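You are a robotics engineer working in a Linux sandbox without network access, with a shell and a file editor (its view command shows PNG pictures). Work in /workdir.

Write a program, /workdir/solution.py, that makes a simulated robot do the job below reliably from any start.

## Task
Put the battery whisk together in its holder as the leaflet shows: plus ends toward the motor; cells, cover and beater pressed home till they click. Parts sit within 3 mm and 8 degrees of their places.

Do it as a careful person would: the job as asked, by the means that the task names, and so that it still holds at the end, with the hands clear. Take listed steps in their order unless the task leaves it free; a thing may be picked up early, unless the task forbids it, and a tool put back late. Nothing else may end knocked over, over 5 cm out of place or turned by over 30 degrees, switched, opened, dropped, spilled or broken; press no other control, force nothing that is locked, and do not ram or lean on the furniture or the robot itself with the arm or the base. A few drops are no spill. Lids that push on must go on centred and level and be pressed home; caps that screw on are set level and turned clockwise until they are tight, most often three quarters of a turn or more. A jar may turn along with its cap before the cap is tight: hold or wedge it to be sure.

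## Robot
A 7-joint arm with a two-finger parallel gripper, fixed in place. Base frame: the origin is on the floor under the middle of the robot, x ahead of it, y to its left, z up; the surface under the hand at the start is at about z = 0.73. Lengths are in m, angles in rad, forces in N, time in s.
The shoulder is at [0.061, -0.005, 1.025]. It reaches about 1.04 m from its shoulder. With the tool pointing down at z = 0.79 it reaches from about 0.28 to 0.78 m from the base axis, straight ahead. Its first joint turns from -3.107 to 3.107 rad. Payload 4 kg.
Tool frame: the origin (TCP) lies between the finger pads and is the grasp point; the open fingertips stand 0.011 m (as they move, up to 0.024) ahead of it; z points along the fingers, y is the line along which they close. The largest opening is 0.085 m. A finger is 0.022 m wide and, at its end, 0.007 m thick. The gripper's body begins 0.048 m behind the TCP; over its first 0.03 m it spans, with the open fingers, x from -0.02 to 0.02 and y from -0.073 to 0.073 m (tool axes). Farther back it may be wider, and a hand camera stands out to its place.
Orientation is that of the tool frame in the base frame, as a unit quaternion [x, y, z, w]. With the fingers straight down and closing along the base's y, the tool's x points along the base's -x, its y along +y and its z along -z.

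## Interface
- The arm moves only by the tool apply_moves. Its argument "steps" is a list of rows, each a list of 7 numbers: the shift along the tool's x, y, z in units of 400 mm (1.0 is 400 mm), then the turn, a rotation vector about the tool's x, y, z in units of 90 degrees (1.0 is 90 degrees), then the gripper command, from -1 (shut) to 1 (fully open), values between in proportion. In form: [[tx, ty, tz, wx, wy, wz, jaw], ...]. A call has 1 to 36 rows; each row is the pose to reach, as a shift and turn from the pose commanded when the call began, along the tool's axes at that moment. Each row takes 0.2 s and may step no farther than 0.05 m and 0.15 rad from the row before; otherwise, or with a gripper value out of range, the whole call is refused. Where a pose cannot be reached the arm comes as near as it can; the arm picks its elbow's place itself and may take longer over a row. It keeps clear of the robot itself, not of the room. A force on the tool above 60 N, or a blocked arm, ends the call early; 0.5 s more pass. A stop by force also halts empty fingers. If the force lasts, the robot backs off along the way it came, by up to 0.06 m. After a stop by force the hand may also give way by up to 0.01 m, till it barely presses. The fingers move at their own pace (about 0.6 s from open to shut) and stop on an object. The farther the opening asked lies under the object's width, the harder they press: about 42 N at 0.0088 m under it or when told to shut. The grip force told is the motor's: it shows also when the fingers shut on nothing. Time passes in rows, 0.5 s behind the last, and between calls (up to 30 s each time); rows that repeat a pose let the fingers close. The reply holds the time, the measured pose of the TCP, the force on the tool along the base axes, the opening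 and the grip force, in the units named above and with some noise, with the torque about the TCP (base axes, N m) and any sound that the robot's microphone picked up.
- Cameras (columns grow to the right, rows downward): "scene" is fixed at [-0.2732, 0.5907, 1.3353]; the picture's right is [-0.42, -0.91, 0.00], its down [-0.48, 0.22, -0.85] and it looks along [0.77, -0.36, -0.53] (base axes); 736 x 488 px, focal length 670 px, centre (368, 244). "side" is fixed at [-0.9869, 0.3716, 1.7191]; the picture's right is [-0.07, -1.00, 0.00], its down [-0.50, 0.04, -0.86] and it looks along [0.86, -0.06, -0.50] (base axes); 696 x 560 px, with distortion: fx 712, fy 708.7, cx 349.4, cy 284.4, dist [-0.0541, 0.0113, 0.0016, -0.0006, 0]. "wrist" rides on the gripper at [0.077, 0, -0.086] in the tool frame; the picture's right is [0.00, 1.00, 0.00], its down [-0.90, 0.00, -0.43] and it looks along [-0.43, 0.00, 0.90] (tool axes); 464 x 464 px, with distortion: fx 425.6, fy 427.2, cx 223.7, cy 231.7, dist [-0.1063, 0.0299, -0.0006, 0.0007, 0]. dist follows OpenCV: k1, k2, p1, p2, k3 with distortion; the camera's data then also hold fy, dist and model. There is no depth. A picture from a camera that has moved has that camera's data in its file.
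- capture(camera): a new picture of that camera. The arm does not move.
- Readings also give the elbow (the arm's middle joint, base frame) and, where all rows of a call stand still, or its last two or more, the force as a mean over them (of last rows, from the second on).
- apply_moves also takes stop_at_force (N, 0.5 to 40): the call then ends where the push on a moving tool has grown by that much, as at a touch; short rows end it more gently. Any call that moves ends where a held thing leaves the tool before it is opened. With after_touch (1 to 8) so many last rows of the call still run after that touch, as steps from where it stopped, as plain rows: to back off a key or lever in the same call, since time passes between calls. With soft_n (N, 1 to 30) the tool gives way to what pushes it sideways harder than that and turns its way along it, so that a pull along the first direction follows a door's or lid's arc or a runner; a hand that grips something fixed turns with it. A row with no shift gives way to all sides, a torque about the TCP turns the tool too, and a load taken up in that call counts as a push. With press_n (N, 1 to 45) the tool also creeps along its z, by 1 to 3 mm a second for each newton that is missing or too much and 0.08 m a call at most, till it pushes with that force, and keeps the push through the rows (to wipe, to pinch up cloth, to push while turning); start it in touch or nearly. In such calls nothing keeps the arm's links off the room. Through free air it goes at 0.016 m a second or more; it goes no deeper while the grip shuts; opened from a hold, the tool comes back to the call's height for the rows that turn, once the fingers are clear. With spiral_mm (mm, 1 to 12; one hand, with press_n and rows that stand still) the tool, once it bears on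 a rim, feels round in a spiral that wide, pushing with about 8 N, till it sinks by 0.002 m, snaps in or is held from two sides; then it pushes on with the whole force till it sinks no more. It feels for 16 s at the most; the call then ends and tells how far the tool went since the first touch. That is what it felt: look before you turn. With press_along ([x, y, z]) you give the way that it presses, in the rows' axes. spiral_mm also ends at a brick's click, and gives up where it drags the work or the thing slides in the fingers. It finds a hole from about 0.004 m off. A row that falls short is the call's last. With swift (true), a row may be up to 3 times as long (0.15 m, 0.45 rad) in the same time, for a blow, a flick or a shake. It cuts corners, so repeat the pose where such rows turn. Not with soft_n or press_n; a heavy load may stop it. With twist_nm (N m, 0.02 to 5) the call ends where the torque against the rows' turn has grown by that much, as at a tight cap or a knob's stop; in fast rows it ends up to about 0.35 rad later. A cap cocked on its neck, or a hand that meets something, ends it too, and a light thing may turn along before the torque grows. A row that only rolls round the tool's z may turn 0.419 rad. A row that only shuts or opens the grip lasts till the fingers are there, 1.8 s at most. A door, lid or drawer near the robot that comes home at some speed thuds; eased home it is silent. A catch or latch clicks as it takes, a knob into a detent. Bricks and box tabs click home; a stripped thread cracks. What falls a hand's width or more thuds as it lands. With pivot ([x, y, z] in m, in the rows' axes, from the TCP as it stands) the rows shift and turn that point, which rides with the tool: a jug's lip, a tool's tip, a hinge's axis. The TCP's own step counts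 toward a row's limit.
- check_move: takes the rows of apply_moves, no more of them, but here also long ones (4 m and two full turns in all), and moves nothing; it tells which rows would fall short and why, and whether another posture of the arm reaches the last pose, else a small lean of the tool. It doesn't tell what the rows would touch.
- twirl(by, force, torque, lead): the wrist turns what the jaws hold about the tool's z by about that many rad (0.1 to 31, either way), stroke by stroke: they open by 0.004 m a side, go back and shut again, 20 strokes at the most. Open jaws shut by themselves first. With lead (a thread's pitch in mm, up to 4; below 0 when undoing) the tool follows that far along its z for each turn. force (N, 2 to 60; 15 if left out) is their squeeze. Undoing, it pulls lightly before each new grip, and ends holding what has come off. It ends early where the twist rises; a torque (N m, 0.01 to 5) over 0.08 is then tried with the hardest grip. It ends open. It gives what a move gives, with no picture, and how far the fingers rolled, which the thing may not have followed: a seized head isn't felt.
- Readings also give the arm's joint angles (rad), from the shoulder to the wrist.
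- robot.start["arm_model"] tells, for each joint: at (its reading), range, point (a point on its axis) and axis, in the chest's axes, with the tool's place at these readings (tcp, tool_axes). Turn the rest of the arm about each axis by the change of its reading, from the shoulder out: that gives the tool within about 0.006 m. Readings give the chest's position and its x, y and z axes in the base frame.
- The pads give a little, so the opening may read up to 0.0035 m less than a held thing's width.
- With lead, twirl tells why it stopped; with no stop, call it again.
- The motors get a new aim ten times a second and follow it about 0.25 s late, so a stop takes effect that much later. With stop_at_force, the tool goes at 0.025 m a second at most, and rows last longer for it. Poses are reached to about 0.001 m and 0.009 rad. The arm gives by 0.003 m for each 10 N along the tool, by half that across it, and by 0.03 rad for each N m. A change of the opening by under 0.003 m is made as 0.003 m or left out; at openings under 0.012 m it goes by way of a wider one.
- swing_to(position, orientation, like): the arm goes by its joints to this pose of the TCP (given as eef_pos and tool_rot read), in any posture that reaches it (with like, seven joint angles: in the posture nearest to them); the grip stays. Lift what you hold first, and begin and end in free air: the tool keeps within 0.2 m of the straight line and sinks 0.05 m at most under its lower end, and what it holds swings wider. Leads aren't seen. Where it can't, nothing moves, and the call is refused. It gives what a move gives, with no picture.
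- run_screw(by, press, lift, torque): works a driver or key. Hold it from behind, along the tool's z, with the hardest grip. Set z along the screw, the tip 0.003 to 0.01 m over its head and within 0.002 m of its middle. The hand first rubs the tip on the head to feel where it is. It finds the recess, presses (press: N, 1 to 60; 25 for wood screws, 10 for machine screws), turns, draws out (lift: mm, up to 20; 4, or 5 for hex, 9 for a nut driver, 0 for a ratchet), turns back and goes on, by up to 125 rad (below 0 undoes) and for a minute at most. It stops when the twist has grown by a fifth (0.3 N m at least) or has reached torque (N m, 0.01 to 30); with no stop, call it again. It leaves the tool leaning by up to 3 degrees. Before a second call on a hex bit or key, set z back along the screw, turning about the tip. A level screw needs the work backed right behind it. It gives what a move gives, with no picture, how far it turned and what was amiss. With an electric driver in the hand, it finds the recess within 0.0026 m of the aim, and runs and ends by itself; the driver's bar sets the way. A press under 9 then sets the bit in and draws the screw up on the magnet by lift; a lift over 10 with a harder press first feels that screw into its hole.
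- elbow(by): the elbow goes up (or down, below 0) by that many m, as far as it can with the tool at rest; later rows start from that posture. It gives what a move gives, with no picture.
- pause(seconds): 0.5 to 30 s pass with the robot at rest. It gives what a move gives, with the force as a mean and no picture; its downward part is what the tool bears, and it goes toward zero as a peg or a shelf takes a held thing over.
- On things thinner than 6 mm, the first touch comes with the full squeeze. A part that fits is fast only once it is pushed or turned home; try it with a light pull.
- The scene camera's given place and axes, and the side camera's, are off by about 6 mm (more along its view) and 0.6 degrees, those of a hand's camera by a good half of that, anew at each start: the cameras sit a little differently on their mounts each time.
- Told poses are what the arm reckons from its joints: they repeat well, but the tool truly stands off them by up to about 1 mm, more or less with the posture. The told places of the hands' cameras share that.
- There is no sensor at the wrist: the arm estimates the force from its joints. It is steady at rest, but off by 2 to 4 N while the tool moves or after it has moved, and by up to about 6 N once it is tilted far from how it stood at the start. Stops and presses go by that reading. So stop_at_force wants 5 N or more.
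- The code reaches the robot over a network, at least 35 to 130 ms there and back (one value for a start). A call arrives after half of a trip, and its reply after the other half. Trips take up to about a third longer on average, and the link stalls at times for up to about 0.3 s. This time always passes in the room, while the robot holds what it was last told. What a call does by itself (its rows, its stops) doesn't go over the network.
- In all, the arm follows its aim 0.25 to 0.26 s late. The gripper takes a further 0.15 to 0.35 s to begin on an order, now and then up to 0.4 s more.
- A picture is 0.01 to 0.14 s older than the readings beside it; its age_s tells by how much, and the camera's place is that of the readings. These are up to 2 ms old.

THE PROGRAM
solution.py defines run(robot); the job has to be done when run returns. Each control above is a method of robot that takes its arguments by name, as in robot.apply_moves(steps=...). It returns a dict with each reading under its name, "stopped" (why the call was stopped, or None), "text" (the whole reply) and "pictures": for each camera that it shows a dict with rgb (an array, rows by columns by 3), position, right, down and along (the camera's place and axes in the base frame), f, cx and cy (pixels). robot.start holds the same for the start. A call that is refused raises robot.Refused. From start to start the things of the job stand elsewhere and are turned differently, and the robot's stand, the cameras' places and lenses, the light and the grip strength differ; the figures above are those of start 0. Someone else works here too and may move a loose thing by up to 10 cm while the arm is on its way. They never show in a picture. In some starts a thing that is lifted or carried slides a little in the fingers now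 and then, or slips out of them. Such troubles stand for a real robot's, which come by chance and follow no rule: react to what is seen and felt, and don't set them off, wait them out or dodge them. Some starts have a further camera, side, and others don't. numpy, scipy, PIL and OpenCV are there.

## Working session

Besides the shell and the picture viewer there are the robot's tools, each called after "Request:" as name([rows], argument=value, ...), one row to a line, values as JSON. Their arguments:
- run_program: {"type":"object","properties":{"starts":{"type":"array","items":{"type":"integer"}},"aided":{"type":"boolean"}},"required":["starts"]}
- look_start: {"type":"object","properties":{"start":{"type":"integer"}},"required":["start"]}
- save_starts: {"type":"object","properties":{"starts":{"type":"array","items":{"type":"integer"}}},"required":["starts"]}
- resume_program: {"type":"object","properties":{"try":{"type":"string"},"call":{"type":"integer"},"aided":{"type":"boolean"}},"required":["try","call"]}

Start 0 reads:
t: 0.0
eef_pos: [0.4877, 0.2399, 0.9901]
tool_rot: [0.0, 1.0, 0.0, 0.0]
ft_force: [0.0, 0.0, 0.0]
moment: [0.0, 0.0, 0.0]
finger_gap: 0.0851
finger_force: 0.0
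joint angles: [0.204, 0.527, -0.497, 1.405, 0.253, 1.272, 2.421]
elbow: [0.266, 0.036, 1.3901]
chest position: [-0.0, 0.0001, 1.0249]
chest axes: [[1.0, 0.0, 0.0], [0.0, 1.0, 0.0], [0.0, 0.0, 1.0]]
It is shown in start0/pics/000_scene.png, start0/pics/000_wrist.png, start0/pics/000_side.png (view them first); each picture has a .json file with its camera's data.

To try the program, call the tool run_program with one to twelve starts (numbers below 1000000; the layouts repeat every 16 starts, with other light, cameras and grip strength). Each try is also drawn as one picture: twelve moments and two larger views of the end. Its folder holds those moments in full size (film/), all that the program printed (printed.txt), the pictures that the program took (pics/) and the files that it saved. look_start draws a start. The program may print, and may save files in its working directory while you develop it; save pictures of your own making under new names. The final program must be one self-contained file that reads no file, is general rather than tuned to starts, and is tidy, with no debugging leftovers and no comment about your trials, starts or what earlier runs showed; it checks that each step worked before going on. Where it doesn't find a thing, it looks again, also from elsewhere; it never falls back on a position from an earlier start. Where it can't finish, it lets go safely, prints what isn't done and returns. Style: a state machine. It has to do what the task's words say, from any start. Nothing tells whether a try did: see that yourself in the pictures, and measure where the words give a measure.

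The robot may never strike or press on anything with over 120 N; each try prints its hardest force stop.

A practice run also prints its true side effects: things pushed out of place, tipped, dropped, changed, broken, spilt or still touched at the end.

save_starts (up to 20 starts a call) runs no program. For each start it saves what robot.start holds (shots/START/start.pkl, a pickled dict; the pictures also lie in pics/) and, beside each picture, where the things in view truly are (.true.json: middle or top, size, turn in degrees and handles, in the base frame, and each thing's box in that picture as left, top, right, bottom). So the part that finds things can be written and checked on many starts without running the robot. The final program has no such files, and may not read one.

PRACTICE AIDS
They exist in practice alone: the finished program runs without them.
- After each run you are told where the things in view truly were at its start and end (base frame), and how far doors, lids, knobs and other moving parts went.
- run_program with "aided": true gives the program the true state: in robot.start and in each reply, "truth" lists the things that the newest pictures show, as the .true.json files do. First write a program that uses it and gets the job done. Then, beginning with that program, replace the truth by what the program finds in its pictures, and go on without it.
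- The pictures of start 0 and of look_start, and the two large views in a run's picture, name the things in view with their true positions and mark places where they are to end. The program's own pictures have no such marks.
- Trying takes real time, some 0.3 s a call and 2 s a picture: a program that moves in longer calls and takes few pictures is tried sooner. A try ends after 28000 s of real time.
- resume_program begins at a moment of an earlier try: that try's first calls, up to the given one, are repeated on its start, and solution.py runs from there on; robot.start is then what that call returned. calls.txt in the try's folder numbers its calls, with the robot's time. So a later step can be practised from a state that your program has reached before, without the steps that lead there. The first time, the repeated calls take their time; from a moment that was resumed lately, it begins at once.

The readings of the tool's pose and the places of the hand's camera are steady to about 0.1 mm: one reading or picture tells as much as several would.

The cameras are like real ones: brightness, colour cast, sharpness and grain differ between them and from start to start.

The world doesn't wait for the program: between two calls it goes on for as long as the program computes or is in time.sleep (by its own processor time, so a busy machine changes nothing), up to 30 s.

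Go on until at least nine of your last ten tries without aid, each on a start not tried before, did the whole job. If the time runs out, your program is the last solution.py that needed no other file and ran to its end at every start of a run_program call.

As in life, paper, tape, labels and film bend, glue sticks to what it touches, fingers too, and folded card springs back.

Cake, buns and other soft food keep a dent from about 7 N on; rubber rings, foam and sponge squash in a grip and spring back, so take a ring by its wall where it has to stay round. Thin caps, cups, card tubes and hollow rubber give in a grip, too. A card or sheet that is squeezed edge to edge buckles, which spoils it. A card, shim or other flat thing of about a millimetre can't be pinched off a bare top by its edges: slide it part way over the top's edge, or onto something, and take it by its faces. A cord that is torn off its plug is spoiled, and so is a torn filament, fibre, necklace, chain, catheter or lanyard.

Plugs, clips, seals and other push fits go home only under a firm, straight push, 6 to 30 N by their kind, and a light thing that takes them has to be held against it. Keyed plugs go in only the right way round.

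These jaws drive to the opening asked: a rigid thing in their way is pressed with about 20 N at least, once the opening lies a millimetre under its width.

```bash
cd /workdir; ls -laR . | head -50; nproc; free -g; python3 -c "import cv2, numpy, scipy; print(cv2.__version__, numpy.__version__, scipy.__version__)"; python3 --version
```

```text
.:
total 16
drwxr-xr-x  4 agent agent 4096 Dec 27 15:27 .
drwxr-xr-x 22 root  root  4096 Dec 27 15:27 ..
drwxr-xr-x  2 agent agent 4096 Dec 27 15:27 pics
drwxr-xr-x  3 agent agent 4096 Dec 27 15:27 start0

./pics:
total 8
drwxr-xr-x 2 agent agent 4096 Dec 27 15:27 .
drwxr-xr-x 4 agent agent 4096 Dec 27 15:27 ..

./start0:
total 12
drwxr-xr-x 3 agent agent 4096 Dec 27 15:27 .
drwxr-xr-x 4 agent agent 4096 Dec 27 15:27 ..
drwxr-xr-x 2 agent agent 4096 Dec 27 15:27 pics

./start0/pics:
total 1236
drwxr-xr-x 2 agent agent   4096 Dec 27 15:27 .
drwxr-xr-x 3 agent agent   4096 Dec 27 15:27 ..
-rw-r--r-- 1 agent agent    200 Jan  1  1970 000_scene.json
-rw-r--r-- 1 agent agent 474922 Jan  1  1970 000_scene.png
-rw-r--r-- 1 agent agent    279 Jan  1  1970 000_side.json
-rw-r--r-- 1 agent agent 491803 Jan  1  1970 000_side.png
-rw-r--r-- 1 agent agent    274 Jan  1  1970 000_wrist.json
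-rw-r--r-- 1 agent agent 272175 Jan  1  1970 000_wrist.png
2
               total        used        free      shared  buff/cache   available
Mem:               3           0           3           0           0           3
Swap:              0           0           0
4.12.0 2.3.5 1.16.1
Python 3.13.15
```

View /workdir/start0/pics/000_scene.png

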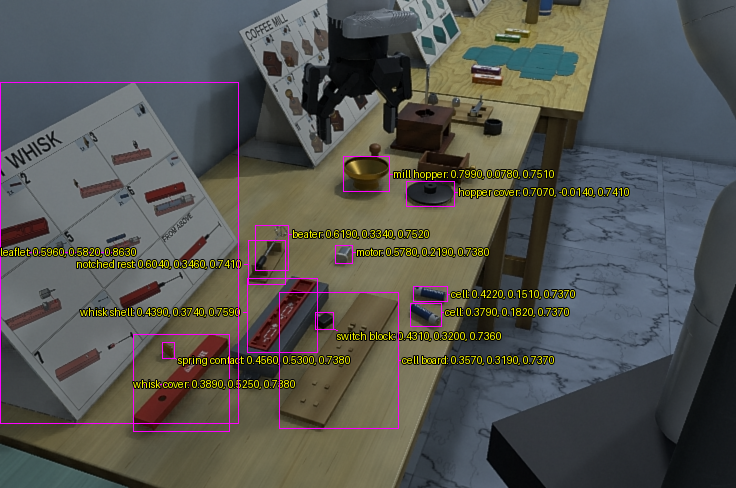

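View /workdir/start0/pics/000_wrist.png

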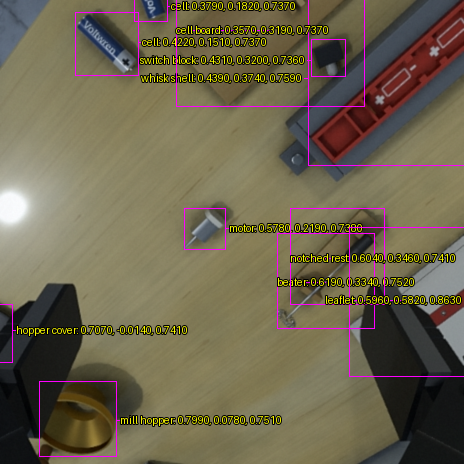

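View /workdir/start0/pics/000_side.png

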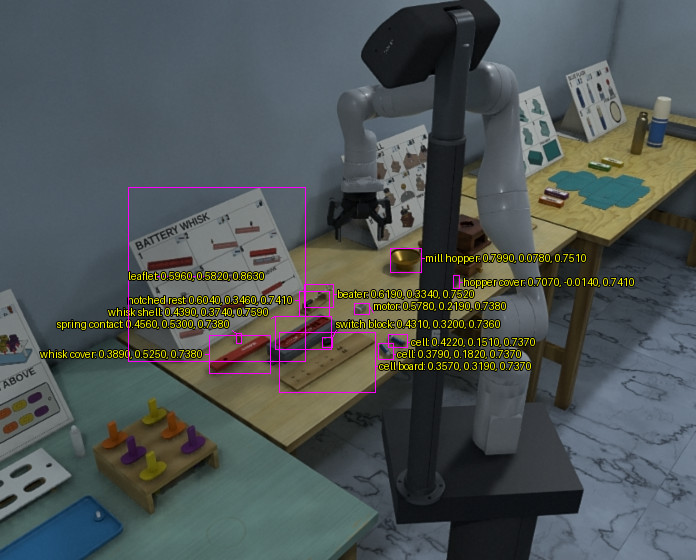

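Request:
save_starts(starts=[0,1,2,3,4,5,6,7,8,9,10,11,12,13,14,15])

```text
shots/0: start.pkl, pics/000_scene.true.json, pics/000_wrist.true.json, pics/000_side.true.json
shots/1: start.pkl, pics/000_scene.true.json, pics/000_wrist.true.json, pics/000_side.true.json
shots/2: start.pkl, pics/000_scene.true.json, pics/000_wrist.true.json, pics/000_side.true.json
shots/3: start.pkl, pics/000_scene.true.json, pics/000_wrist.true.json, pics/000_side.true.json
shots/4: start.pkl, pics/000_scene.true.json, pics/000_wrist.true.json, pics/000_side.true.json
shots/5: start.pkl, pics/000_scene.true.json, pics/000_wrist.true.json, pics/000_side.true.json
shots/6: start.pkl, pics/000_scene.true.json, pics/000_wrist.true.json, pics/000_side.true.json
shots/7: start.pkl, pics/000_scene.true.json, pics/000_wrist.true.json, pics/000_side.true.json
shots/8: start.pkl, pics/000_scene.true.json, pics/000_wrist.true.json, pics/000_side.true.json
shots/9: start.pkl, pics/000_scene.true.json, pics/000_wrist.true.json, pics/000_side.true.json
shots/10: start.pkl, pics/000_scene.true.json, pics/000_wrist.true.json, pics/000_side.true.json
shots/11: start.pkl, pics/000_scene.true.json, pics/000_wrist.true.json, pics/000_side.true.json
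shots/12: start.pkl, pics/000_scene.true.json, pics/000_wrist.true.json, pics/000_side.true.json
shots/13: start.pkl, pics/000_scene.true.json, pics/000_wrist.true.json, pics/000_side.true.json
shots/14: start.pkl, pics/000_scene.true.json, pics/000_wrist.true.json, pics/000_side.true.json
shots/15: start.pkl, pics/000_scene.true.json, pics/000_wrist.true.json, pics/000_side.true.json
```

```bash
cd /workdir; cat start0/pics/*.json; ls -R shots | head -40
```

```text
{"position": [-0.2732, 0.5907, 1.3353], "right": [-0.4214, -0.9069, 0.0], "down": [-0.4841, 0.2249, -0.8456], "along": [0.7669, -0.3564, -0.5338], "f": 670.4, "cx": 368.0, "cy": 244.0, "age_s": 0.091}{"position": [-0.9869, 0.3716, 1.7191], "right": [-0.0731, -0.9973, 0.0], "down": [-0.5009, 0.0367, -0.8647], "along": [0.8624, -0.0632, -0.5022], "f": 712.0, "cx": 349.4, "cy": 284.4, "fy": 708.7, "dist": [-0.0541, 0.0113, 0.0016, -0.0006, 0], "model": "radial", "age_s": 0.087}{"position": [0.4123, 0.2396, 1.0756], "right": [-0.0011, 1.0, 0.0004], "down": [0.9031, 0.0008, 0.4294], "along": [0.4294, 0.0009, -0.9031], "f": 425.6, "cx": 223.7, "cy": 231.7, "fy": 427.2, "dist": [-0.1063, 0.0299, -0.0006, 0.0007, 0], "model": "radial", "age_s": 0.034}shots:
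0
1
10
11
12
13
14
15
2
3
4
5
6
7
8
9

shots/0:
pics
start.pkl

shots/0/pics:
000_scene.json
000_scene.png
000_scene.true.json
000_side.json
000_side.png
000_side.true.json
000_wrist.json
000_wrist.png
000_wrist.true.json

shots/1:
pics
start.pkl

shots/1/pics:
000_scene.json
000_scene.png
```

```bash
cd /workdir; cat shots/0/pics/000_scene.true.json; echo; python3 -c "
import pickle
d=pickle.load(open('shots/0/start.pkl','rb'))
for k,v in d.items():
    if k=='pictures':
        for c,p in v.items(): print(c,{a:(b if a!='rgb' else b.shape) for a,b in p.items()})
    else: print(k,v)
"
```

```text
{"time_s": 0.0, "things": [{"name": "spring contact", "centre": [0.456, 0.53, 0.738], "size": [0.008, 0.019, 0.016], "yaw": -67.0, "tilt": 0, "foot_top_z": [0.73, 0.746], "box": [162, 342, 174, 358]}, {"name": "switch block", "centre": [0.431, 0.32, 0.736], "size": [0.012, 0.02, 0.024], "yaw": 158.0, "tilt": 90, "foot_top_z": [0.73, 0.742], "box": [315, 312, 333, 329]}, {"name": "motor", "centre": [0.578, 0.219, 0.738], "size": [0.015, 0.02, 0.044], "yaw": 147.0, "tilt": 90, "foot_top_z": [0.73, 0.745], "box": [335, 245, 352, 263]}, {"name": "cell", "centre": [0.379, 0.182, 0.737], "size": [0.05, 0.014, 0.014], "yaw": -160.0, "tilt": 9, "foot_top_z": [0.729, 0.745], "box": [410, 303, 441, 326]}, {"name": "cell", "centre": [0.422, 0.151, 0.737], "size": [0.05, 0.014, 0.014], "yaw": 45.0, "tilt": 9, "foot_top_z": [0.729, 0.745], "box": [413, 286, 447, 301]}, {"name": "whisk cover", "centre": [0.389, 0.525, 0.738], "size": [0.162, 0.028, 0.016], "yaw": 133.0, "tilt": 0, "foot_top_z": [0.73, 0.746], "box": [133, 334, 229, 431]}, {"name": "beater", "centre": [0.619, 0.334, 0.752], "size": [0.023, 0.023, 0.112], "yaw": -141.0, "tilt": 90, "foot_top_z": [0.741, 0.763], "box": [255,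 225, 288, 270]}, {"name": "whisk shell", "centre": [0.439, 0.374, 0.759], "size": [0.162, 0.028, 0.014], "yaw": -45.0, "tilt": 0, "foot_top_z": [0.752, 0.766], "box": [247, 278, 317, 352]}, {"name": "cell board", "centre": [0.357, 0.319, 0.737], "size": [0.26, 0.06, 0.014], "yaw": -47.0, "tilt": 0, "foot_top_z": [0.73, 0.744], "box": [279, 292, 398, 428]}, {"name": "notched rest", "centre": [0.604, 0.346, 0.741], "size": [0.097, 0.03, 0.023], "yaw": -38.0, "tilt": 0, "foot_top_z": [0.73, 0.753], "box": [248, 240, 285, 284]}, {"name": "leaflet", "centre": [0.596, 0.582, 0.863], "size": [0.42, 0.193, 0.265], "yaw": -43.0, "tilt": 0, "foot_top_z": [0.73, 0.995], "box": [0, 82, 238, 423]}, {"name": "hopper cover", "centre": [0.707, -0.014, 0.741], "size": [0.091, 0.091, 0.022], "yaw": 135.0, "tilt": 0, "foot_top_z": [0.73, 0.752], "box": [406, 181, 454, 206]}, {"name": "mill hopper", "centre": [0.799, 0.078, 0.751], "size": [0.091, 0.091, 0.042], "yaw": 135.0, "tilt": 0, "foot_top_z": [0.73, 0.772], "box": [343, 156, 389, 191]}]}
stopped None
text t: 0.0
eef_pos: [0.4877, 0.2399, 0.9901]
tool_rot: [0.0, 1.0, 0.0, 0.0]
ft_force: [0.0, 0.0, 0.0]
moment: [0.0, 0.0, 0.0]
finger_gap: 0.0851
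finger_force: 0.0
joint angles: [0.204, 0.527, -0.497, 1.405, 0.253, 1.272, 2.421]
elbow: [0.266, 0.036, 1.3901]
chest position: [-0.0, 0.0001, 1.0249]
chest axes: [[1.0, 0.0, 0.0], [0.0, 1.0, 0.0], [0.0, 0.0, 1.0]]
t 0.0
eef_pos [0.4877, 0.2399, 0.9901]
tool_rot [0.0, 1.0, 0.0, 0.0]
ft_force [0.0, 0.0, 0.0]
moment [0.0, 0.0, 0.0]
finger_gap 0.0851
finger_force 0.0
joint angles [0.204, 0.527, -0.497, 1.405, 0.253, 1.272, 2.421]
elbow [0.266, 0.036, 1.3901]
chest position [-0.0, 0.0001, 1.0249]
chest axes [[1.0, 0.0, 0.0], [0.0, 1.0, 0.0], [0.0, 0.0, 1.0]]
scene {'position': array([-0.2732,  0.5907,  1.3353]), 'right': array([-0.4214, -0.9069,  0.    ]), 'down': array([-0.4841,  0.2249, -0.8456]), 'along': array([ 0.7669, -0.3564, -0.5338]), 'f': 670.4, 'cx': 368.0, 'cy': 244.0, 'age_s': 0.091, 'rgb': (488, 736, 3)}
wrist {'position': array([0.4123, 0.2396, 1.0756]), 'right': array([-1.1e-03,  1.0e+00,  4.0e-04]), 'down': array([9.031e-01, 8.000e-04, 4.294e-01]), 'along': array([ 4.294e-01,  9.000e-04, -9.031e-01]), 'f': 425.6, 'cx': 223.7, 'cy': 231.7, 'fy': 427.2, 'dist': array([-0.1063,  0.0299, -0.0006,  0.0007,  0.    ]), 'model': 'radial', 'age_s': 0.034, 'rgb': (464, 464, 3)}
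side {'position': array([-0.9869,  0.3716,  1.7191]), 'right': array([-0.0731, -0.9973,  0.    ]), 'down': array([-0.5009,  0.0367, -0.8647]), 'along': array([ 0.8624, -0.0632, -0.5022]), 'f': 712.0, 'cx': 349.4, 'cy': 284.4, 'fy': 708.7, 'dist': array([-0.0541,  0.0113,  0.0016, -0.0006,  0.    ]), 'model': 'radial', 'age_s': 0.087, 'rgb': (560, 696, 3)}
arm_model {'at': [0.2049, 0.52639, -0.49759, 1.40551, 0.25307, 1.27269, 2.42147], 'range': [[-3.05433, 3.05433], [-2.19911, 2.19911], [-3.05433, 3.05433], [0.03491, 2.53073], [-3.05433, 3.05433], [-2.04204, 2.04204], [-3.05433, 3.05433]], 'point': [[0.06, 0.0, -0.1284], [0.0611, -0.0053, 0.0], [0.1659, 0.01, 0.1819], [0.2657, 0.0364, 0.3653], [0.4118, 0.1727, 0.3057], [0.4878, 0.2396, 0.2746], [0.4877, 0.2399, 0.1072]], 'axis': [[0.0, 0.0, 1.0], [-0.2034, 0.9791, 0.0], [-0.4919, -0.1022, -0.8646], [-0.5828, 0.7764, 0.2398], [-0.7189, -0.6302, 0.2933], [-0.6591, 0.7521, 0.0004], [-0.0001, -0.0005, 1.0]], 'slides': [False, False, False, False, False, False, False], 'tcp': [0.4877, 0.2399, -0.0349], 'tool_axes': [[-1.0, 0.0005, -0.0001], [0.0005, 1.0, 0.0005], [0.0001, 0.0005, -1.0]]}
```

```bash
cd /workdir; mkdir -p view; python3 -c "
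import cv2, numpy as np
for g in range(4):
    ims=[cv2.imread(f'shots/{i}/pics/000_scene.png') for i in range(g*4,g*4+4)]
    print([i.shape for i in ims])
    ims=[cv2.resize(i,(736,488)) for i in ims]
    cv2.imwrite(f'view/scene{g}.png',np.vstack([np.hstack(ims[:2]),np.hstack(ims[2:])]))
ims=[cv2.imread(f'shots/{i}/pics/000_wrist.png') for i in range(16)]
print([i.shape for i in ims])
ims=[cv2.resize(i,(464,464)) for i in ims]
cv2.imwrite('view/wrist.png',np.vstack([np.hstack(ims[k*4:k*4+4]) for k in range(4)]))
"
```

```text
[(488, 736, 3), (488, 736, 3), (488, 736, 3), (488, 736, 3)]
[(488, 736, 3), (488, 736, 3), (488, 736, 3), (488, 736, 3)]
[(488, 736, 3), (488, 736, 3), (488, 736, 3), (488, 736, 3)]
[(488, 736, 3), (488, 736, 3), (488, 736, 3), (488, 736, 3)]
[(464, 464, 3), (464, 464, 3), (464, 464, 3), (464, 464, 3), (464, 464, 3), (464, 464, 3), (464, 464, 3), (464, 464, 3), (464, 464, 3), (464, 464, 3), (464, 464, 3), (464, 464, 3), (464, 464, 3), (464, 464, 3), (464, 464, 3), (464, 464, 3)]
```

View /workdir/view/scene0.png

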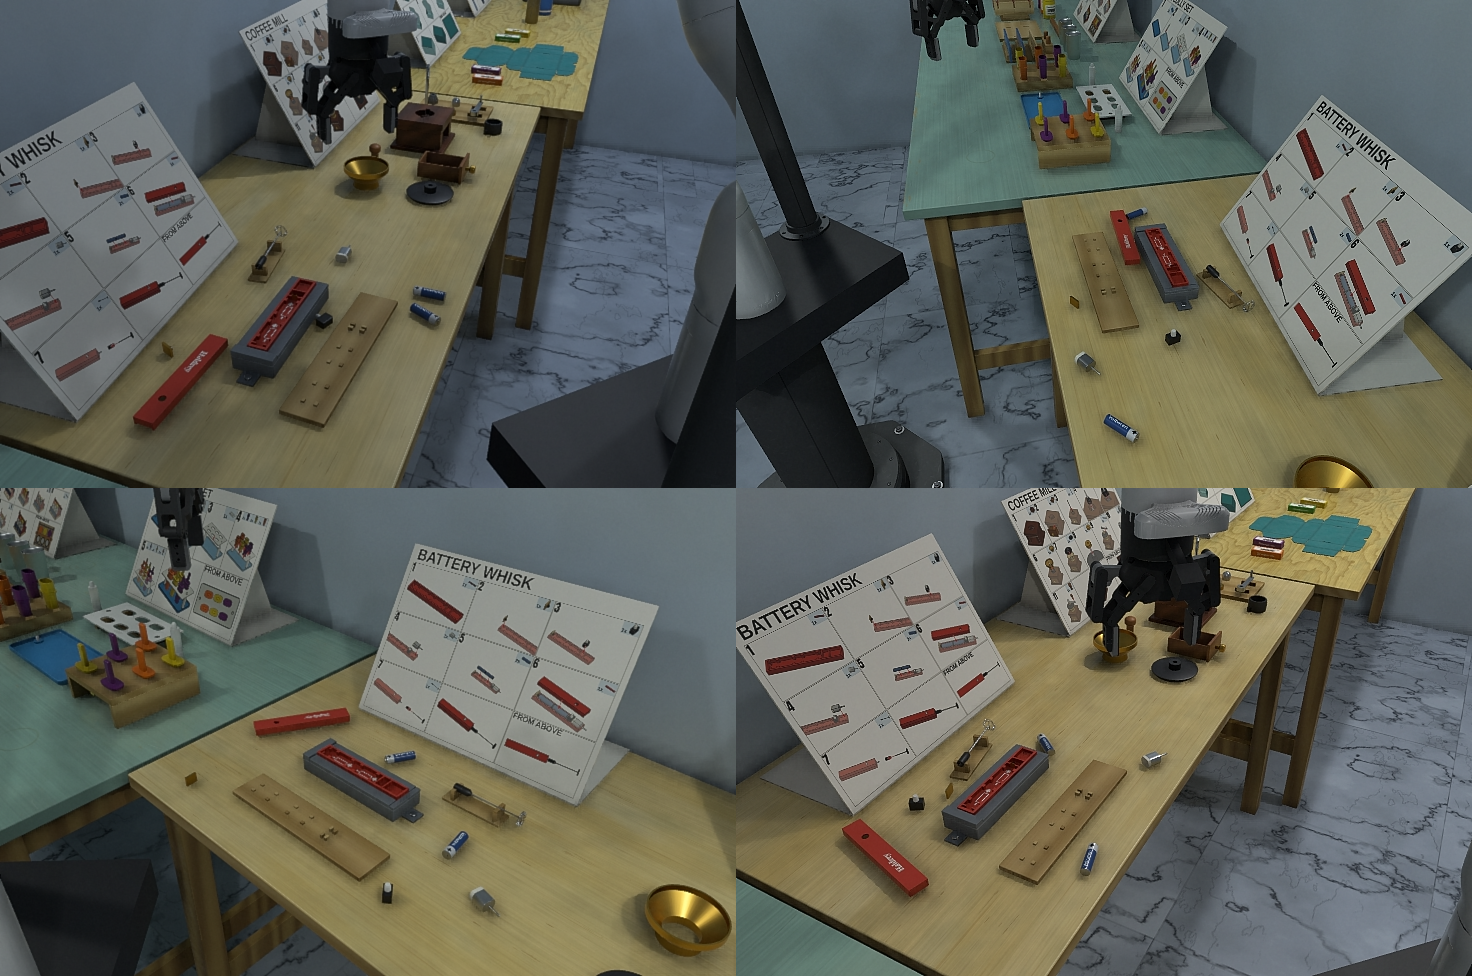

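View /workdir/view/scene1.png

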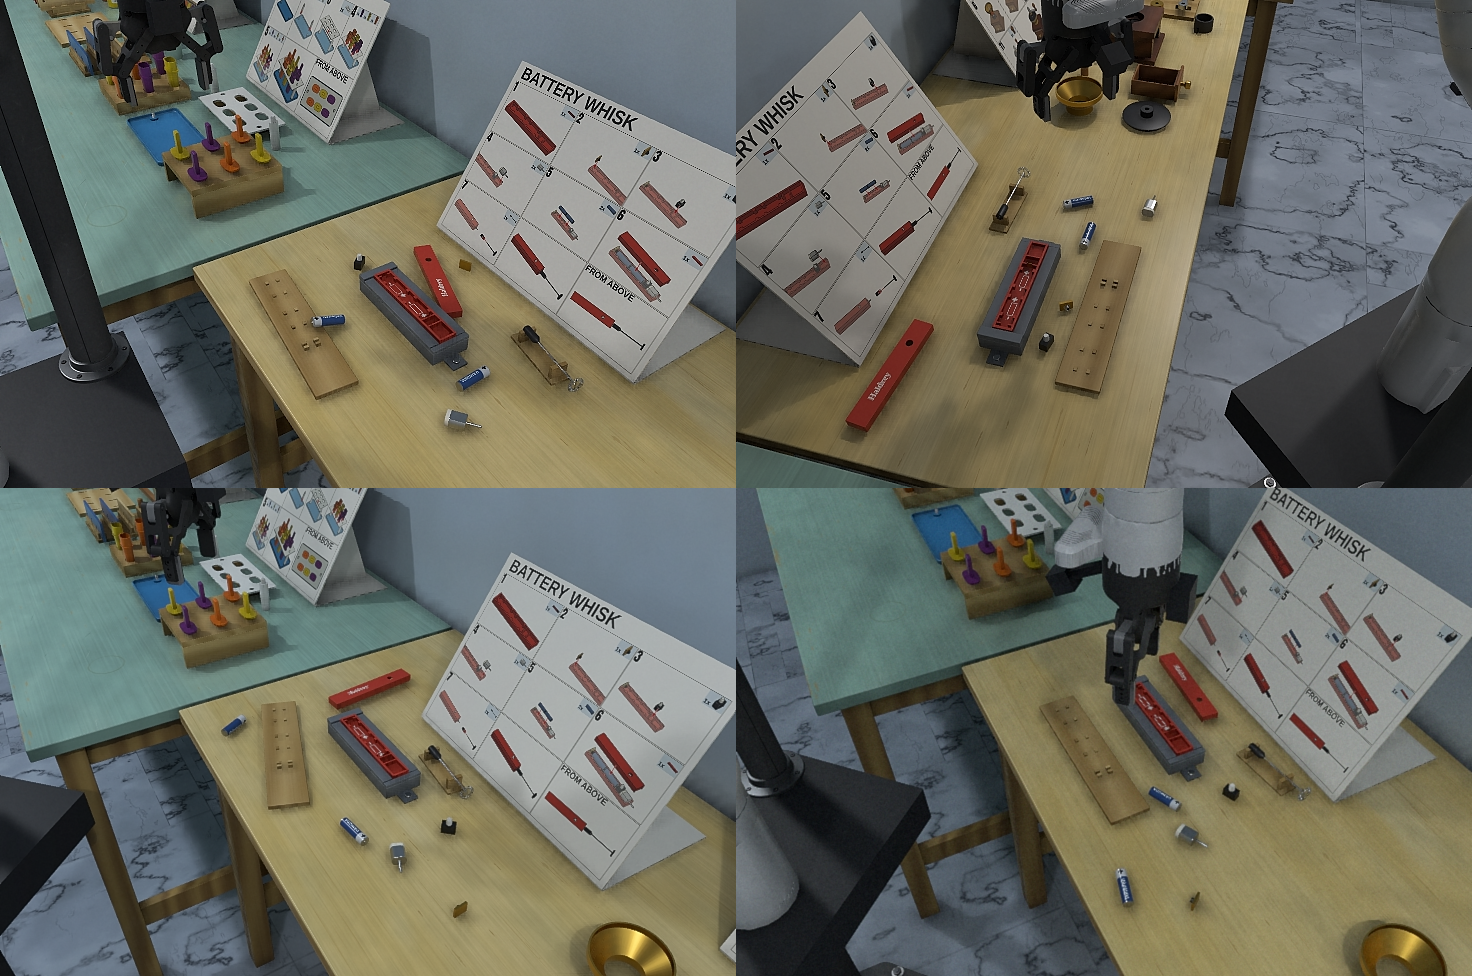

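View /workdir/view/wrist.png

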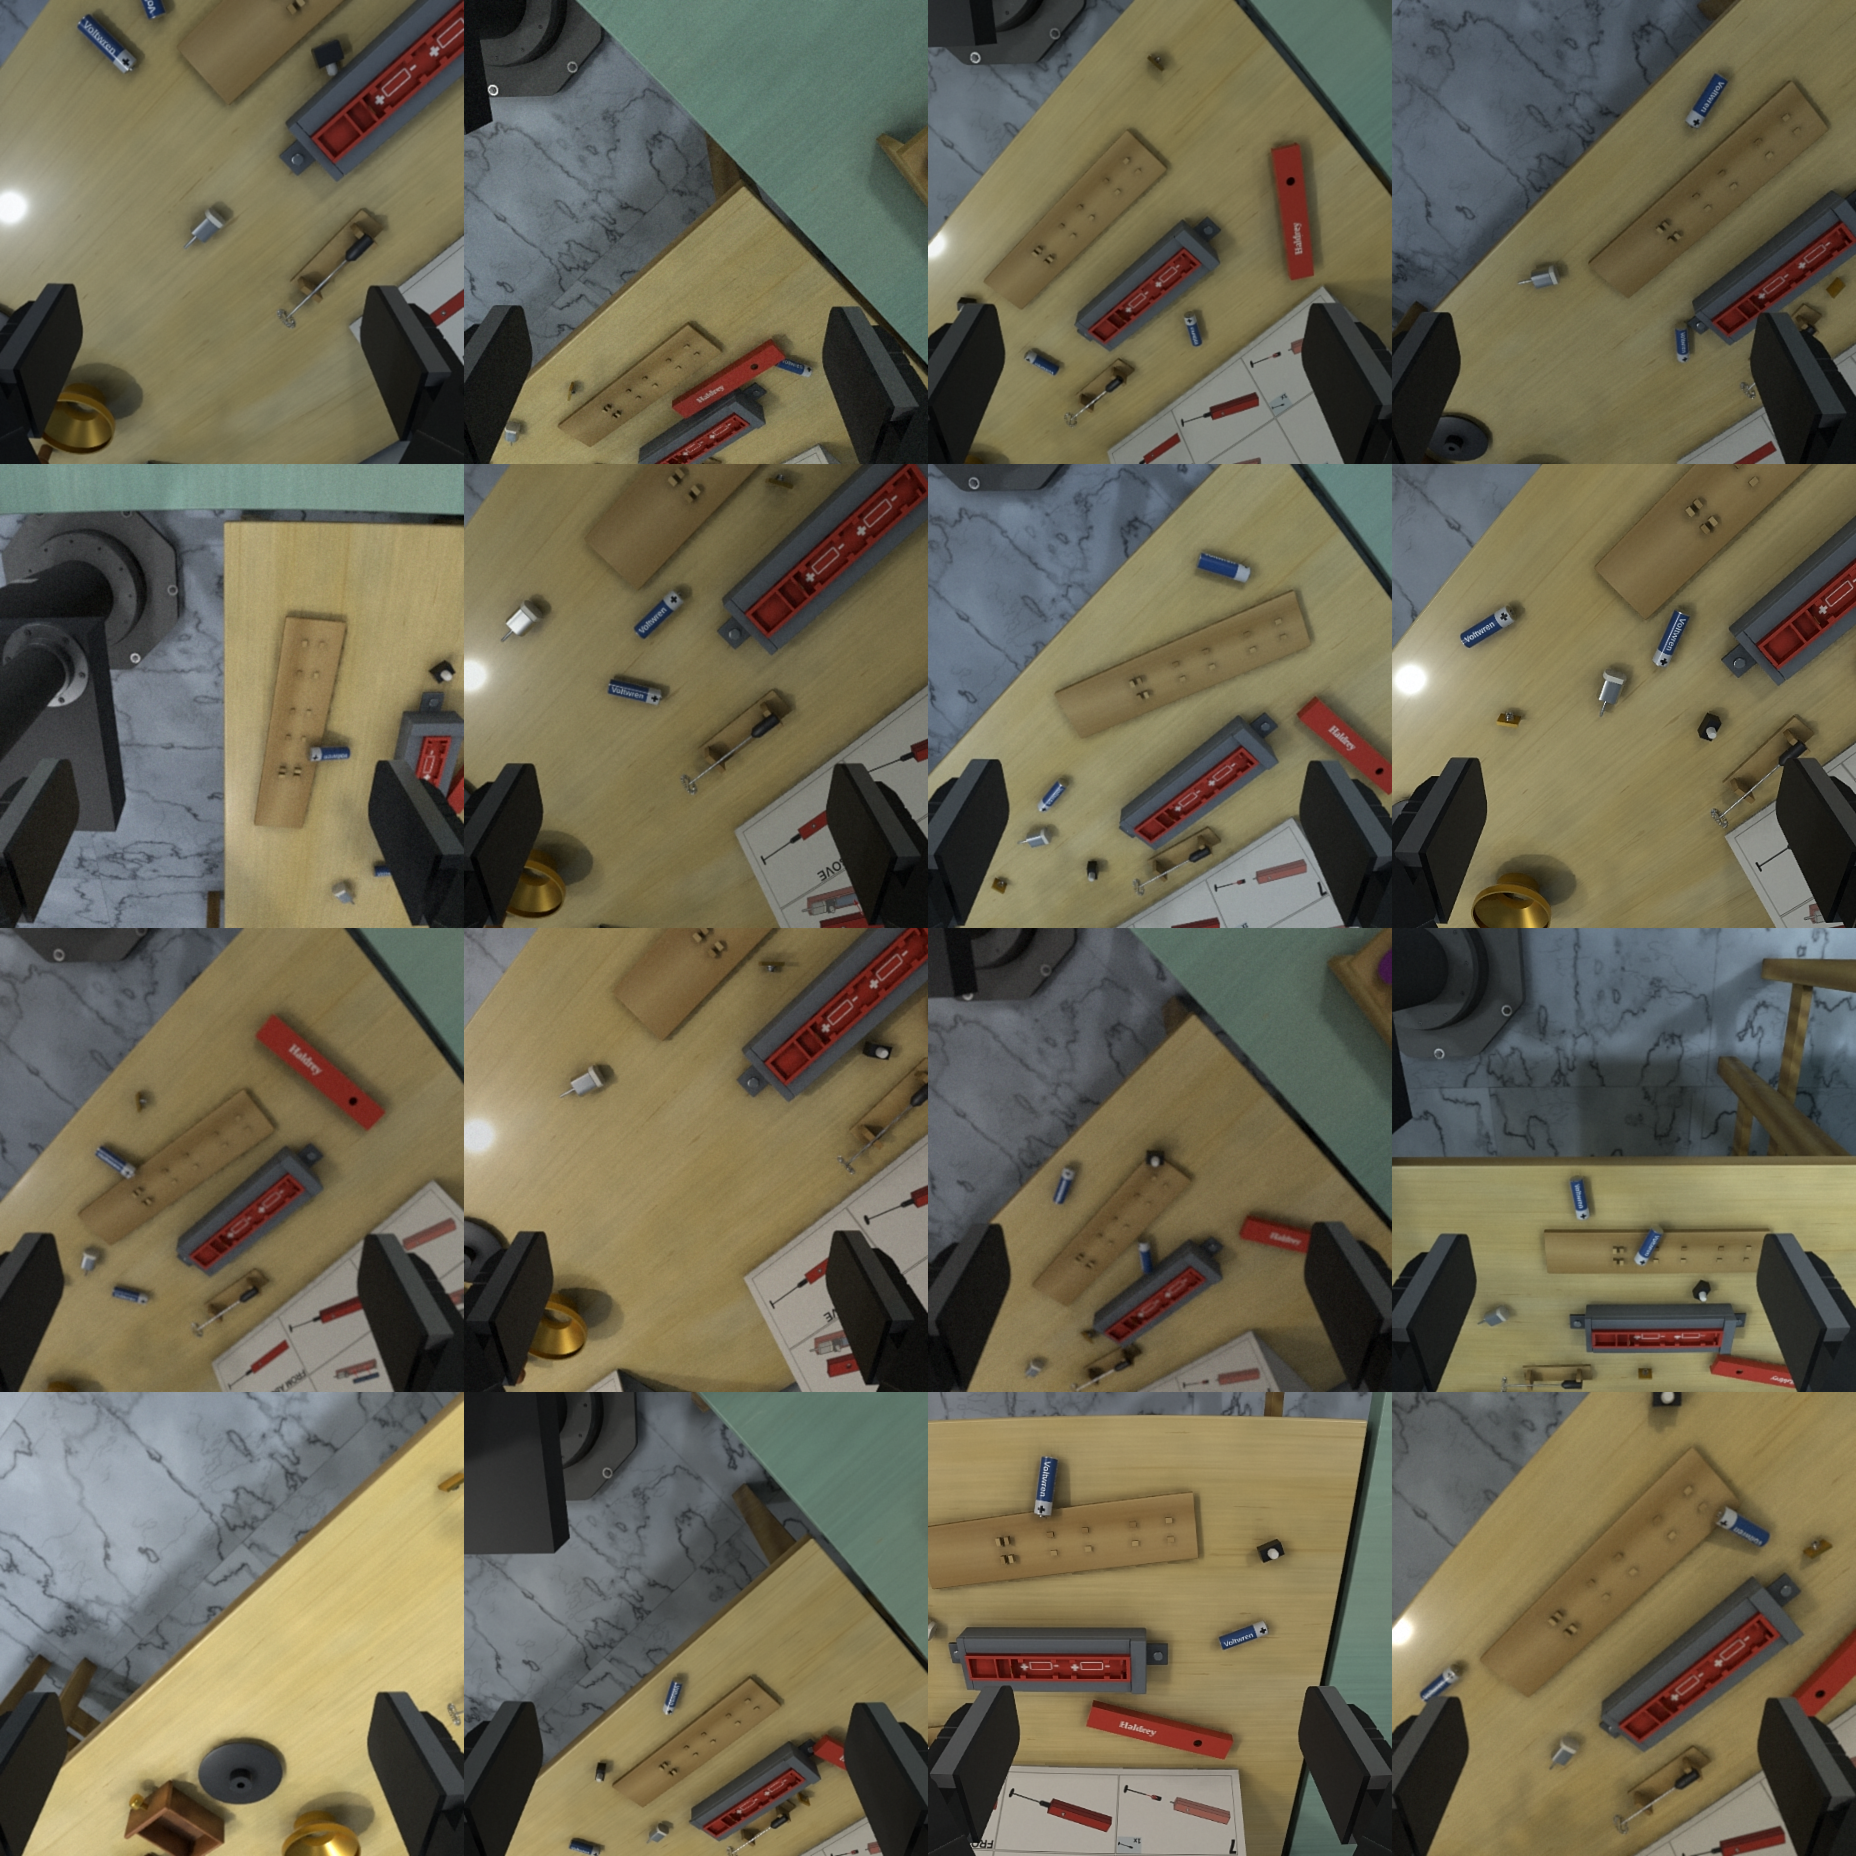

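```bash
cd /workdir; cat > tab.py <<'E'
import json,glob,pickle
for i in range(16):
    T={}
    for f in sorted(glob.glob(f'shots/{i}/pics/*.true.json')):
        for t in json.load(open(f))['things']:
            T[(t['name'],tuple(t['centre']))]=t
    d=pickle.load(open(f'shots/{i}/start.pkl','rb'))
    print('== start',i,d['eef_pos'],d['tool_rot'],'chest',d['chest position'],list(d['pictures']))
    for (n,c),t in sorted(T.items()):
        if n in ('spring contact','switch block','motor','cell','whisk cover','beater','whisk shell','cell board','notched rest','leaflet'):
            print('  ',n[:14].ljust(14),c,t['yaw'],t['tilt'],t['foot_top_z'], t['size'] if i==0 else '')
E
python3 tab.py
```

```text
== start 0 [0.4877, 0.2399, 0.9901] [0.0, 1.0, 0.0, 0.0] chest [-0.0, 0.0001, 1.0249] ['scene', 'wrist', 'side']
   beater         (0.619, 0.334, 0.752) -141.0 90 [0.741, 0.763] [0.023, 0.023, 0.112]
   cell           (0.379, 0.182, 0.737) -160.0 9 [0.729, 0.745] [0.05, 0.014, 0.014]
   cell           (0.422, 0.151, 0.737) 45.0 9 [0.729, 0.745] [0.05, 0.014, 0.014]
   cell board     (0.357, 0.319, 0.737) -47.0 0 [0.73, 0.744] [0.26, 0.06, 0.014]
   leaflet        (0.596, 0.582, 0.863) -43.0 0 [0.73, 0.995] [0.42, 0.193, 0.265]
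   motor          (0.578, 0.219, 0.738) 147.0 90 [0.73, 0.745] [0.015, 0.02, 0.044]
   notched rest   (0.604, 0.346, 0.741) -38.0 0 [0.73, 0.753] [0.097, 0.03, 0.023]
   spring contact (0.456, 0.53, 0.738) -67.0 0 [0.73, 0.746] [0.008, 0.019, 0.016]
   switch block   (0.431, 0.32, 0.736) 158.0 90 [0.73, 0.742] [0.012, 0.02, 0.024]
   whisk cover    (0.389, 0.525, 0.738) 133.0 0 [0.73, 0.746] [0.162, 0.028, 0.016]
   whisk shell    (0.439, 0.374, 0.759) -45.0 0 [0.752, 0.766] [0.162, 0.028, 0.014]
== start 1 [0.1505, 0.4266, 1.0552] [0.001, 1.0, 0.0, -0.001] chest [0.0, -0.0001, 1.0248] ['scene', 'wrist', 'side']
   beater         (0.703, 0.435, 0.752) -134.0 90 [0.741, 0.763] 
   cell           (0.457, 0.565, 0.737) 66.0 63 [0.727, 0.746] 
   cell           (0.687, 0.113, 0.737) -5.0 9 [0.729, 0.745] 
   motor          (0.594, 0.178, 0.738) 176.0 90 [0.73, 0.745] 
   spring contact (0.501, 0.28, 0.738) 76.0 0 [0.73, 0.746] 
   switch block   (0.672, 0.292, 0.742) 148.0 0 [0.73, 0.754] 
   whisk cover    (0.476, 0.48, 0.738) 131.0 0 [0.73, 0.746] 
== start 2 [0.2293, 0.3861, 1.0929] [0.0, 1.0, 0.0, 0.0] chest [-0.0001, -0.0, 1.0248] ['scene', 'wrist', 'side']
   beater         (0.616, 0.304, 0.752) -146.0 90 [0.741, 0.763] 
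   cell           (0.502, 0.439, 0.737) -165.0 9 [0.729, 0.745] 
   cell           (0.561, 0.234, 0.737) -128.0 9 [0.729, 0.745] 
   cell board     (0.361, 0.29, 0.737) -45.0 0 [0.73, 0.744] 
   motor          (0.585, 0.129, 0.738) 129.0 90 [0.73, 0.745] 
   spring contact (0.181, 0.391, 0.738) 140.0 0 [0.73, 0.746] 
   switch block   (0.465, 0.15, 0.742) 172.0 0 [0.73, 0.754] 
   whisk cover    (0.343, 0.546, 0.738) -166.0 0 [0.73, 0.746] 
   whisk shell    (0.439, 0.374, 0.759) -45.0 0 [0.752, 0.766] 
== start 3 [0.4319, 0.203, 1.0365] [0.001, 1.0, 0.001, 0.0] chest [-0.0001, 0.0001, 1.0248] ['scene', 'wrist', 'side']
   beater         (0.692, 0.393, 0.752) -136.0 90 [0.741, 0.763] 
   cell           (0.409, 0.286, 0.737) -30.0 9 [0.729, 0.745] 
   cell           (0.677, 0.283, 0.737) 8.0 9 [0.729, 0.745] 
   cell board     (0.502, 0.29, 0.737) -45.0 0 [0.73, 0.744] 
   motor          (0.59, 0.123, 0.738) 116.0 90 [0.73, 0.745] 
   notched rest   (0.676, 0.404, 0.741) -33.0 0 [0.73, 0.753] 
   spring contact (0.604, 0.449, 0.738) 61.0 0 [0.73, 0.746] 
   switch block   (0.586, 0.495, 0.742) -13.0 0 [0.73, 0.754] 
   whisk cover    (0.491, 0.545, 0.738) 30.0 0 [0.73, 0.746] 
   whisk shell    (0.581, 0.374, 0.759) -45.0 0 [0.752, 0.766] 
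== start 4 [-0.1333, 0.3515, 1.0514] [0.001, 1.0, 0.0, 0.0] chest [0.0001, -0.0001, 1.0247] ['scene', 'wrist', 'side']
   beater         (0.269, 0.673, 0.752) -113.0 90 [0.741, 0.763] 
   cell           (0.047, 0.464, 0.743) -97.0 15 [0.73, 0.757] 
   cell           (0.235, 0.573, 0.737) 94.0 9 [0.729, 0.745] 
   cell board     (0.028, 0.428, 0.737) -5.0 0 [0.73, 0.744] 
   motor          (0.284, 0.518, 0.738) -131.0 90 [0.73, 0.745] 
   spring contact (0.045, 0.714, 0.738) 116.0 0 [0.73, 0.746] 
   switch block   (-0.048, 0.575, 0.742) 39.0 0 [0.73, 0.754] 
   whisk cover    (0.053, 0.651, 0.738) 160.0 0 [0.73, 0.746] 
   whisk shell    (0.096, 0.575, 0.759) 0.0 0 [0.752, 0.766] 
== start 5 [0.4777, 0.2593, 1.0058] [0.0, 1.0, 0.0, 0.0] chest [0.0, -0.0001, 1.0248] ['scene', 'wrist', 'side']
   beater         (0.623, 0.302, 0.752) -150.0 90 [0.741, 0.763] 
   cell           (0.493, 0.237, 0.737) 134.0 9 [0.729, 0.745] 
   cell           (0.566, 0.212, 0.737) 76.0 9 [0.729, 0.745] 
   cell board     (0.361, 0.29, 0.737) -45.0 0 [0.73, 0.744] 
   leaflet        (0.657, 0.529, 0.863) -45.0 0 [0.73, 0.995] 
   motor          (0.502, 0.112, 0.738) 141.0 90 [0.73, 0.745] 
   notched rest   (0.61, 0.316, 0.741) -47.0 0 [0.73, 0.753] 
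   spring contact (0.388, 0.331, 0.738) 166.0 0 [0.73, 0.746] 
   switch block   (0.349, 0.384, 0.742) 34.0 0 [0.73, 0.754] 
   whisk cover    (0.406, 0.577, 0.738) -51.0 0 [0.73, 0.746] 
   whisk shell    (0.439, 0.374, 0.759) -45.0 0 [0.752, 0.766] 
== start 6 [0.3169, 0.3633, 1.0489] [0.001, 1.0, 0.001, 0.0] chest [0.0001, -0.0001, 1.0249] ['scene', 'wrist', 'side']
   beater         (0.667, 0.389, 0.752) -155.0 90 [0.741, 0.763] 
   cell           (0.302, 0.428, 0.737) 74.0 81 [0.729, 0.745] 
   cell           (0.563, 0.245, 0.737) -37.0 9 [0.729, 0.745] 
   cell board     (0.403, 0.391, 0.737) -65.0 0 [0.73, 0.744] 
   motor          (0.632, 0.212, 0.738) 120.0 90 [0.73, 0.745] 
   spring contact (0.719, 0.155, 0.738) 140.0 0 [0.73, 0.746] 
   switch block   (0.685, 0.285, 0.742) -87.0 0 [0.73, 0.754] 
   whisk cover    (0.494, 0.59, 0.738) 51.0 0 [0.73, 0.746] 
   whisk shell    (0.545, 0.409, 0.759) -45.0 0 [0.752, 0.766] 
== start 7 [0.4533, 0.2697, 0.9924] [0.0, 1.0, 0.001, 0.001] chest [0.0001, -0.0002, 1.0248] ['scene', 'wrist', 'side']
   beater         (0.627, 0.403, 0.752) -141.0 90 [0.741, 0.763] 
   cell           (0.479, 0.159, 0.737) 119.0 9 [0.729, 0.745] 
   cell           (0.489, 0.311, 0.737) -21.0 9 [0.729, 0.745] 
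   cell board     (0.361, 0.361, 0.737) -45.0 0 [0.73, 0.744] 
   leaflet        (0.63, 0.6, 0.863) -45.0 0 [0.73, 0.995] 
   motor          (0.542, 0.258, 0.738) 172.0 90 [0.73, 0.745] 
   notched rest   (0.612, 0.415, 0.741) -38.0 0 [0.73, 0.753] 
   spring contact (0.564, 0.168, 0.738) 170.0 0 [0.73, 0.746] 
   switch block   (0.573, 0.352, 0.742) 68.0 0 [0.73, 0.754] 
   whisk cover    (0.46, 0.552, 0.738) -50.0 0 [0.73, 0.746] 
   whisk shell    (0.439, 0.445, 0.759) -45.0 0 [0.752, 0.766] 
== start 8 [0.3032, 0.3458, 1.0957] [0.0, 1.0, 0.0, 0.0] chest [0.0001, 0.0002, 1.0249] ['scene', 'wrist', 'side']
   beater         (0.657, 0.351, 0.752) -150.0 90 [0.741, 0.763] 
   cell           (0.439, 0.225, 0.741) 56.0 10 [0.73, 0.752] 
   cell           (0.645, 0.22, 0.737) 72.0 9 [0.729, 0.745] 
   cell board     (0.458, 0.286, 0.737) -52.0 0 [0.73, 0.744] 
   motor          (0.591, 0.169, 0.738) 170.0 90 [0.73, 0.745] 
   spring contact (0.368, 0.26, 0.738) 92.0 0 [0.73, 0.746] 
   switch block   (0.626, 0.119, 0.742) -93.0 0 [0.73, 0.754] 
   whisk cover    (0.337, 0.453, 0.738) 52.0 0 [0.73, 0.746] 
   whisk shell    (0.51, 0.374, 0.759) -45.0 0 [0.752, 0.766] 
== start 9 [0.4869, 0.2415, 1.0276] [0.0, 1.0, 0.0, 0.0] chest [-0.0, -0.0, 1.0248] ['scene', 'wrist', 'side']
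   beater         (0.547, 0.431, 0.752) -144.0 90 [0.741, 0.763] 
   cell           (0.203, 0.444, 0.737) -168.0 9 [0.729, 0.745] 
   cell           (0.284, 0.512, 0.737) 168.0 9 [0.729, 0.745] 
   cell board     (0.361, 0.29, 0.737) -45.0 0 [0.73, 0.744] 
   leaflet        (0.66, 0.522, 0.863) -44.0 0 [0.73, 0.995] 
   motor          (0.513, 0.141, 0.738) 128.0 90 [0.73, 0.745] 
   notched rest   (0.533, 0.444, 0.741) -41.0 0 [0.73, 0.753] 
   spring contact (0.411, 0.311, 0.738) 0.0 0 [0.73, 0.746] 
   switch block   (0.48, 0.413, 0.742) -9.0 0 [0.73, 0.754] 
   whisk cover    (0.418, 0.536, 0.738) 111.0 0 [0.73, 0.746] 
   whisk shell    (0.439, 0.374, 0.759) -45.0 0 [0.752, 0.766] 
== start 10 [0.2065, 0.4112, 1.0887] [-0.001, 1.0, 0.0, -0.001] chest [0.0, -0.0001, 1.0245] ['scene', 'wrist', 'side']
   beater         (0.699, 0.33, 0.752) -154.0 90 [0.741, 0.763] 
   cell           (0.374, 0.306, 0.737) 157.0 9 [0.729, 0.745] 
   cell           (0.479, 0.4, 0.737) -174.0 117 [0.727, 0.746] 
   cell board     (0.452, 0.35, 0.737) -40.0 0 [0.73, 0.744] 
   motor          (0.707, 0.218, 0.738) 155.0 90 [0.73, 0.745] 
   spring contact (0.631, 0.314, 0.735) 117.0 131 [0.726, 0.743] 
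   switch block   (0.336, 0.413, 0.75) -5.0 0 [0.738, 0.762] 
   whisk cover    (0.456, 0.599, 0.738) 74.0 0 [0.73, 0.746] 
== start 11 [0.0791, 0.4529, 1.0462] [0.0, 1.0, 0.0, 0.0] chest [0.0, 0.0001, 1.0248] ['scene', 'wrist', 'side']
   beater         (0.529, 0.349, 0.752) 170.0 90 [0.741, 0.763] 
   cell           (0.235, 0.413, 0.737) 7.0 9 [0.729, 0.745] 
   cell           (0.293, 0.489, 0.745) -23.0 9 [0.737, 0.753] 
   cell board     (0.31, 0.5, 0.737) -90.0 0 [0.73, 0.744] 
   motor          (0.415, 0.29, 0.738) 130.0 90 [0.73, 0.745] 
   spring contact (0.519, 0.493, 0.738) 178.0 0 [0.73, 0.746] 
   switch block   (0.366, 0.557, 0.742) 63.0 0 [0.73, 0.754] 
   whisk cover    (0.523, 0.665, 0.738) -107.0 0 [0.73, 0.746] 
== start 12 [0.5437, 0.0021, 0.9927] [0.0, 1.0, 0.0, 0.0] chest [0.0002, 0.0, 1.0247] ['scene', 'wrist', 'side']
   beater         (0.703, 0.278, 0.752) -171.0 90 [0.741, 0.763] 
   cell           (0.308, 0.51, 0.737) -105.0 9 [0.729, 0.745] 
   cell           (0.365, 0.29, 0.737) -38.0 153 [0.727, 0.746] 
   motor          (0.572, 0.234, 0.738) 152.0 90 [0.73, 0.745] 
   notched rest   (0.696, 0.296, 0.741) -68.0 0 [0.73, 0.753] 
   spring contact (0.512, 0.185, 0.738) 35.0 0 [0.73, 0.746] 
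   switch block   (0.518, 0.358, 0.742) -111.0 0 [0.73, 0.754] 
   whisk cover    (0.419, 0.576, 0.738) 21.0 0 [0.73, 0.746] 
== start 13 [0.1141, 0.3585, 1.0896] [0.0, 1.0, 0.0, 0.0] chest [-0.0, -0.0001, 1.0247] ['scene', 'wrist', 'side']
   beater         (0.588, 0.46, 0.752) -145.0 90 [0.741, 0.763] 
   cell           (0.345, 0.337, 0.737) -16.0 9 [0.729, 0.745] 
   cell           (0.641, 0.192, 0.737) 67.0 9 [0.729, 0.745] 
   motor          (0.606, 0.306, 0.738) 152.0 90 [0.73, 0.745] 
   spring contact (0.524, 0.525, 0.738) 147.0 0 [0.73, 0.746] 
   switch block   (0.472, 0.236, 0.742) -100.0 0 [0.73, 0.754] 
   whisk cover    (0.462, 0.597, 0.739) 57.0 2 [0.728, 0.75] 
== start 14 [0.5358, -0.0907, 1.0253] [0.0, 1.0, 0.0, 0.0] chest [0.0, -0.0, 1.0248] ['scene', 'wrist', 'side']
   beater         (0.791, -0.358, 0.752) 176.0 90 [0.741, 0.763] 
   cell           (0.507, -0.185, 0.741) -11.0 11 [0.73, 0.753] 
   cell           (0.65, -0.002, 0.737) 113.0 9 [0.729, 0.745] 
   cell board     (0.557, -0.184, 0.737) -83.0 0 [0.73, 0.744] 
   motor          (0.638, -0.338, 0.738) 72.0 90 [0.73, 0.745] 
   spring contact (0.507, -0.352, 0.738) 37.0 0 [0.73, 0.746] 
   switch block   (0.563, 0.014, 0.742) -156.0 0 [0.73, 0.754] 
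   whisk cover    (0.768, -0.084, 0.738) 73.0 0 [0.73, 0.746] 
   whisk shell    (0.675, -0.196, 0.759) -90.0 0 [0.752, 0.766] 
== start 15 [0.4512, 0.3029, 0.9887] [0.0, 1.0, 0.0, 0.0] chest [-0.0002, -0.0, 1.0248] ['scene', 'wrist', 'side']
   beater         (0.737, 0.348, 0.752) -148.0 90 [0.741, 0.763] 
   cell           (0.448, 0.403, 0.742) -118.0 38 [0.727, 0.758] 
   cell           (0.599, 0.136, 0.737) 130.0 9 [0.729, 0.745] 
   cell board     (0.502, 0.29, 0.737) -45.0 0 [0.73, 0.744] 
   motor          (0.688, 0.246, 0.738) 157.0 90 [0.73, 0.745] 
   notched rest   (0.723, 0.362, 0.741) -45.0 0 [0.73, 0.753] 
   spring contact (0.464, 0.469, 0.738) -148.0 0 [0.73, 0.746] 
   switch block   (0.356, 0.339, 0.742) -178.0 0 [0.73, 0.754] 
   whisk cover    (0.568, 0.522, 0.738) -33.0 0 [0.73, 0.747] 
   whisk shell    (0.581, 0.374, 0.759) -45.0 0 [0.752, 0.766] 
```

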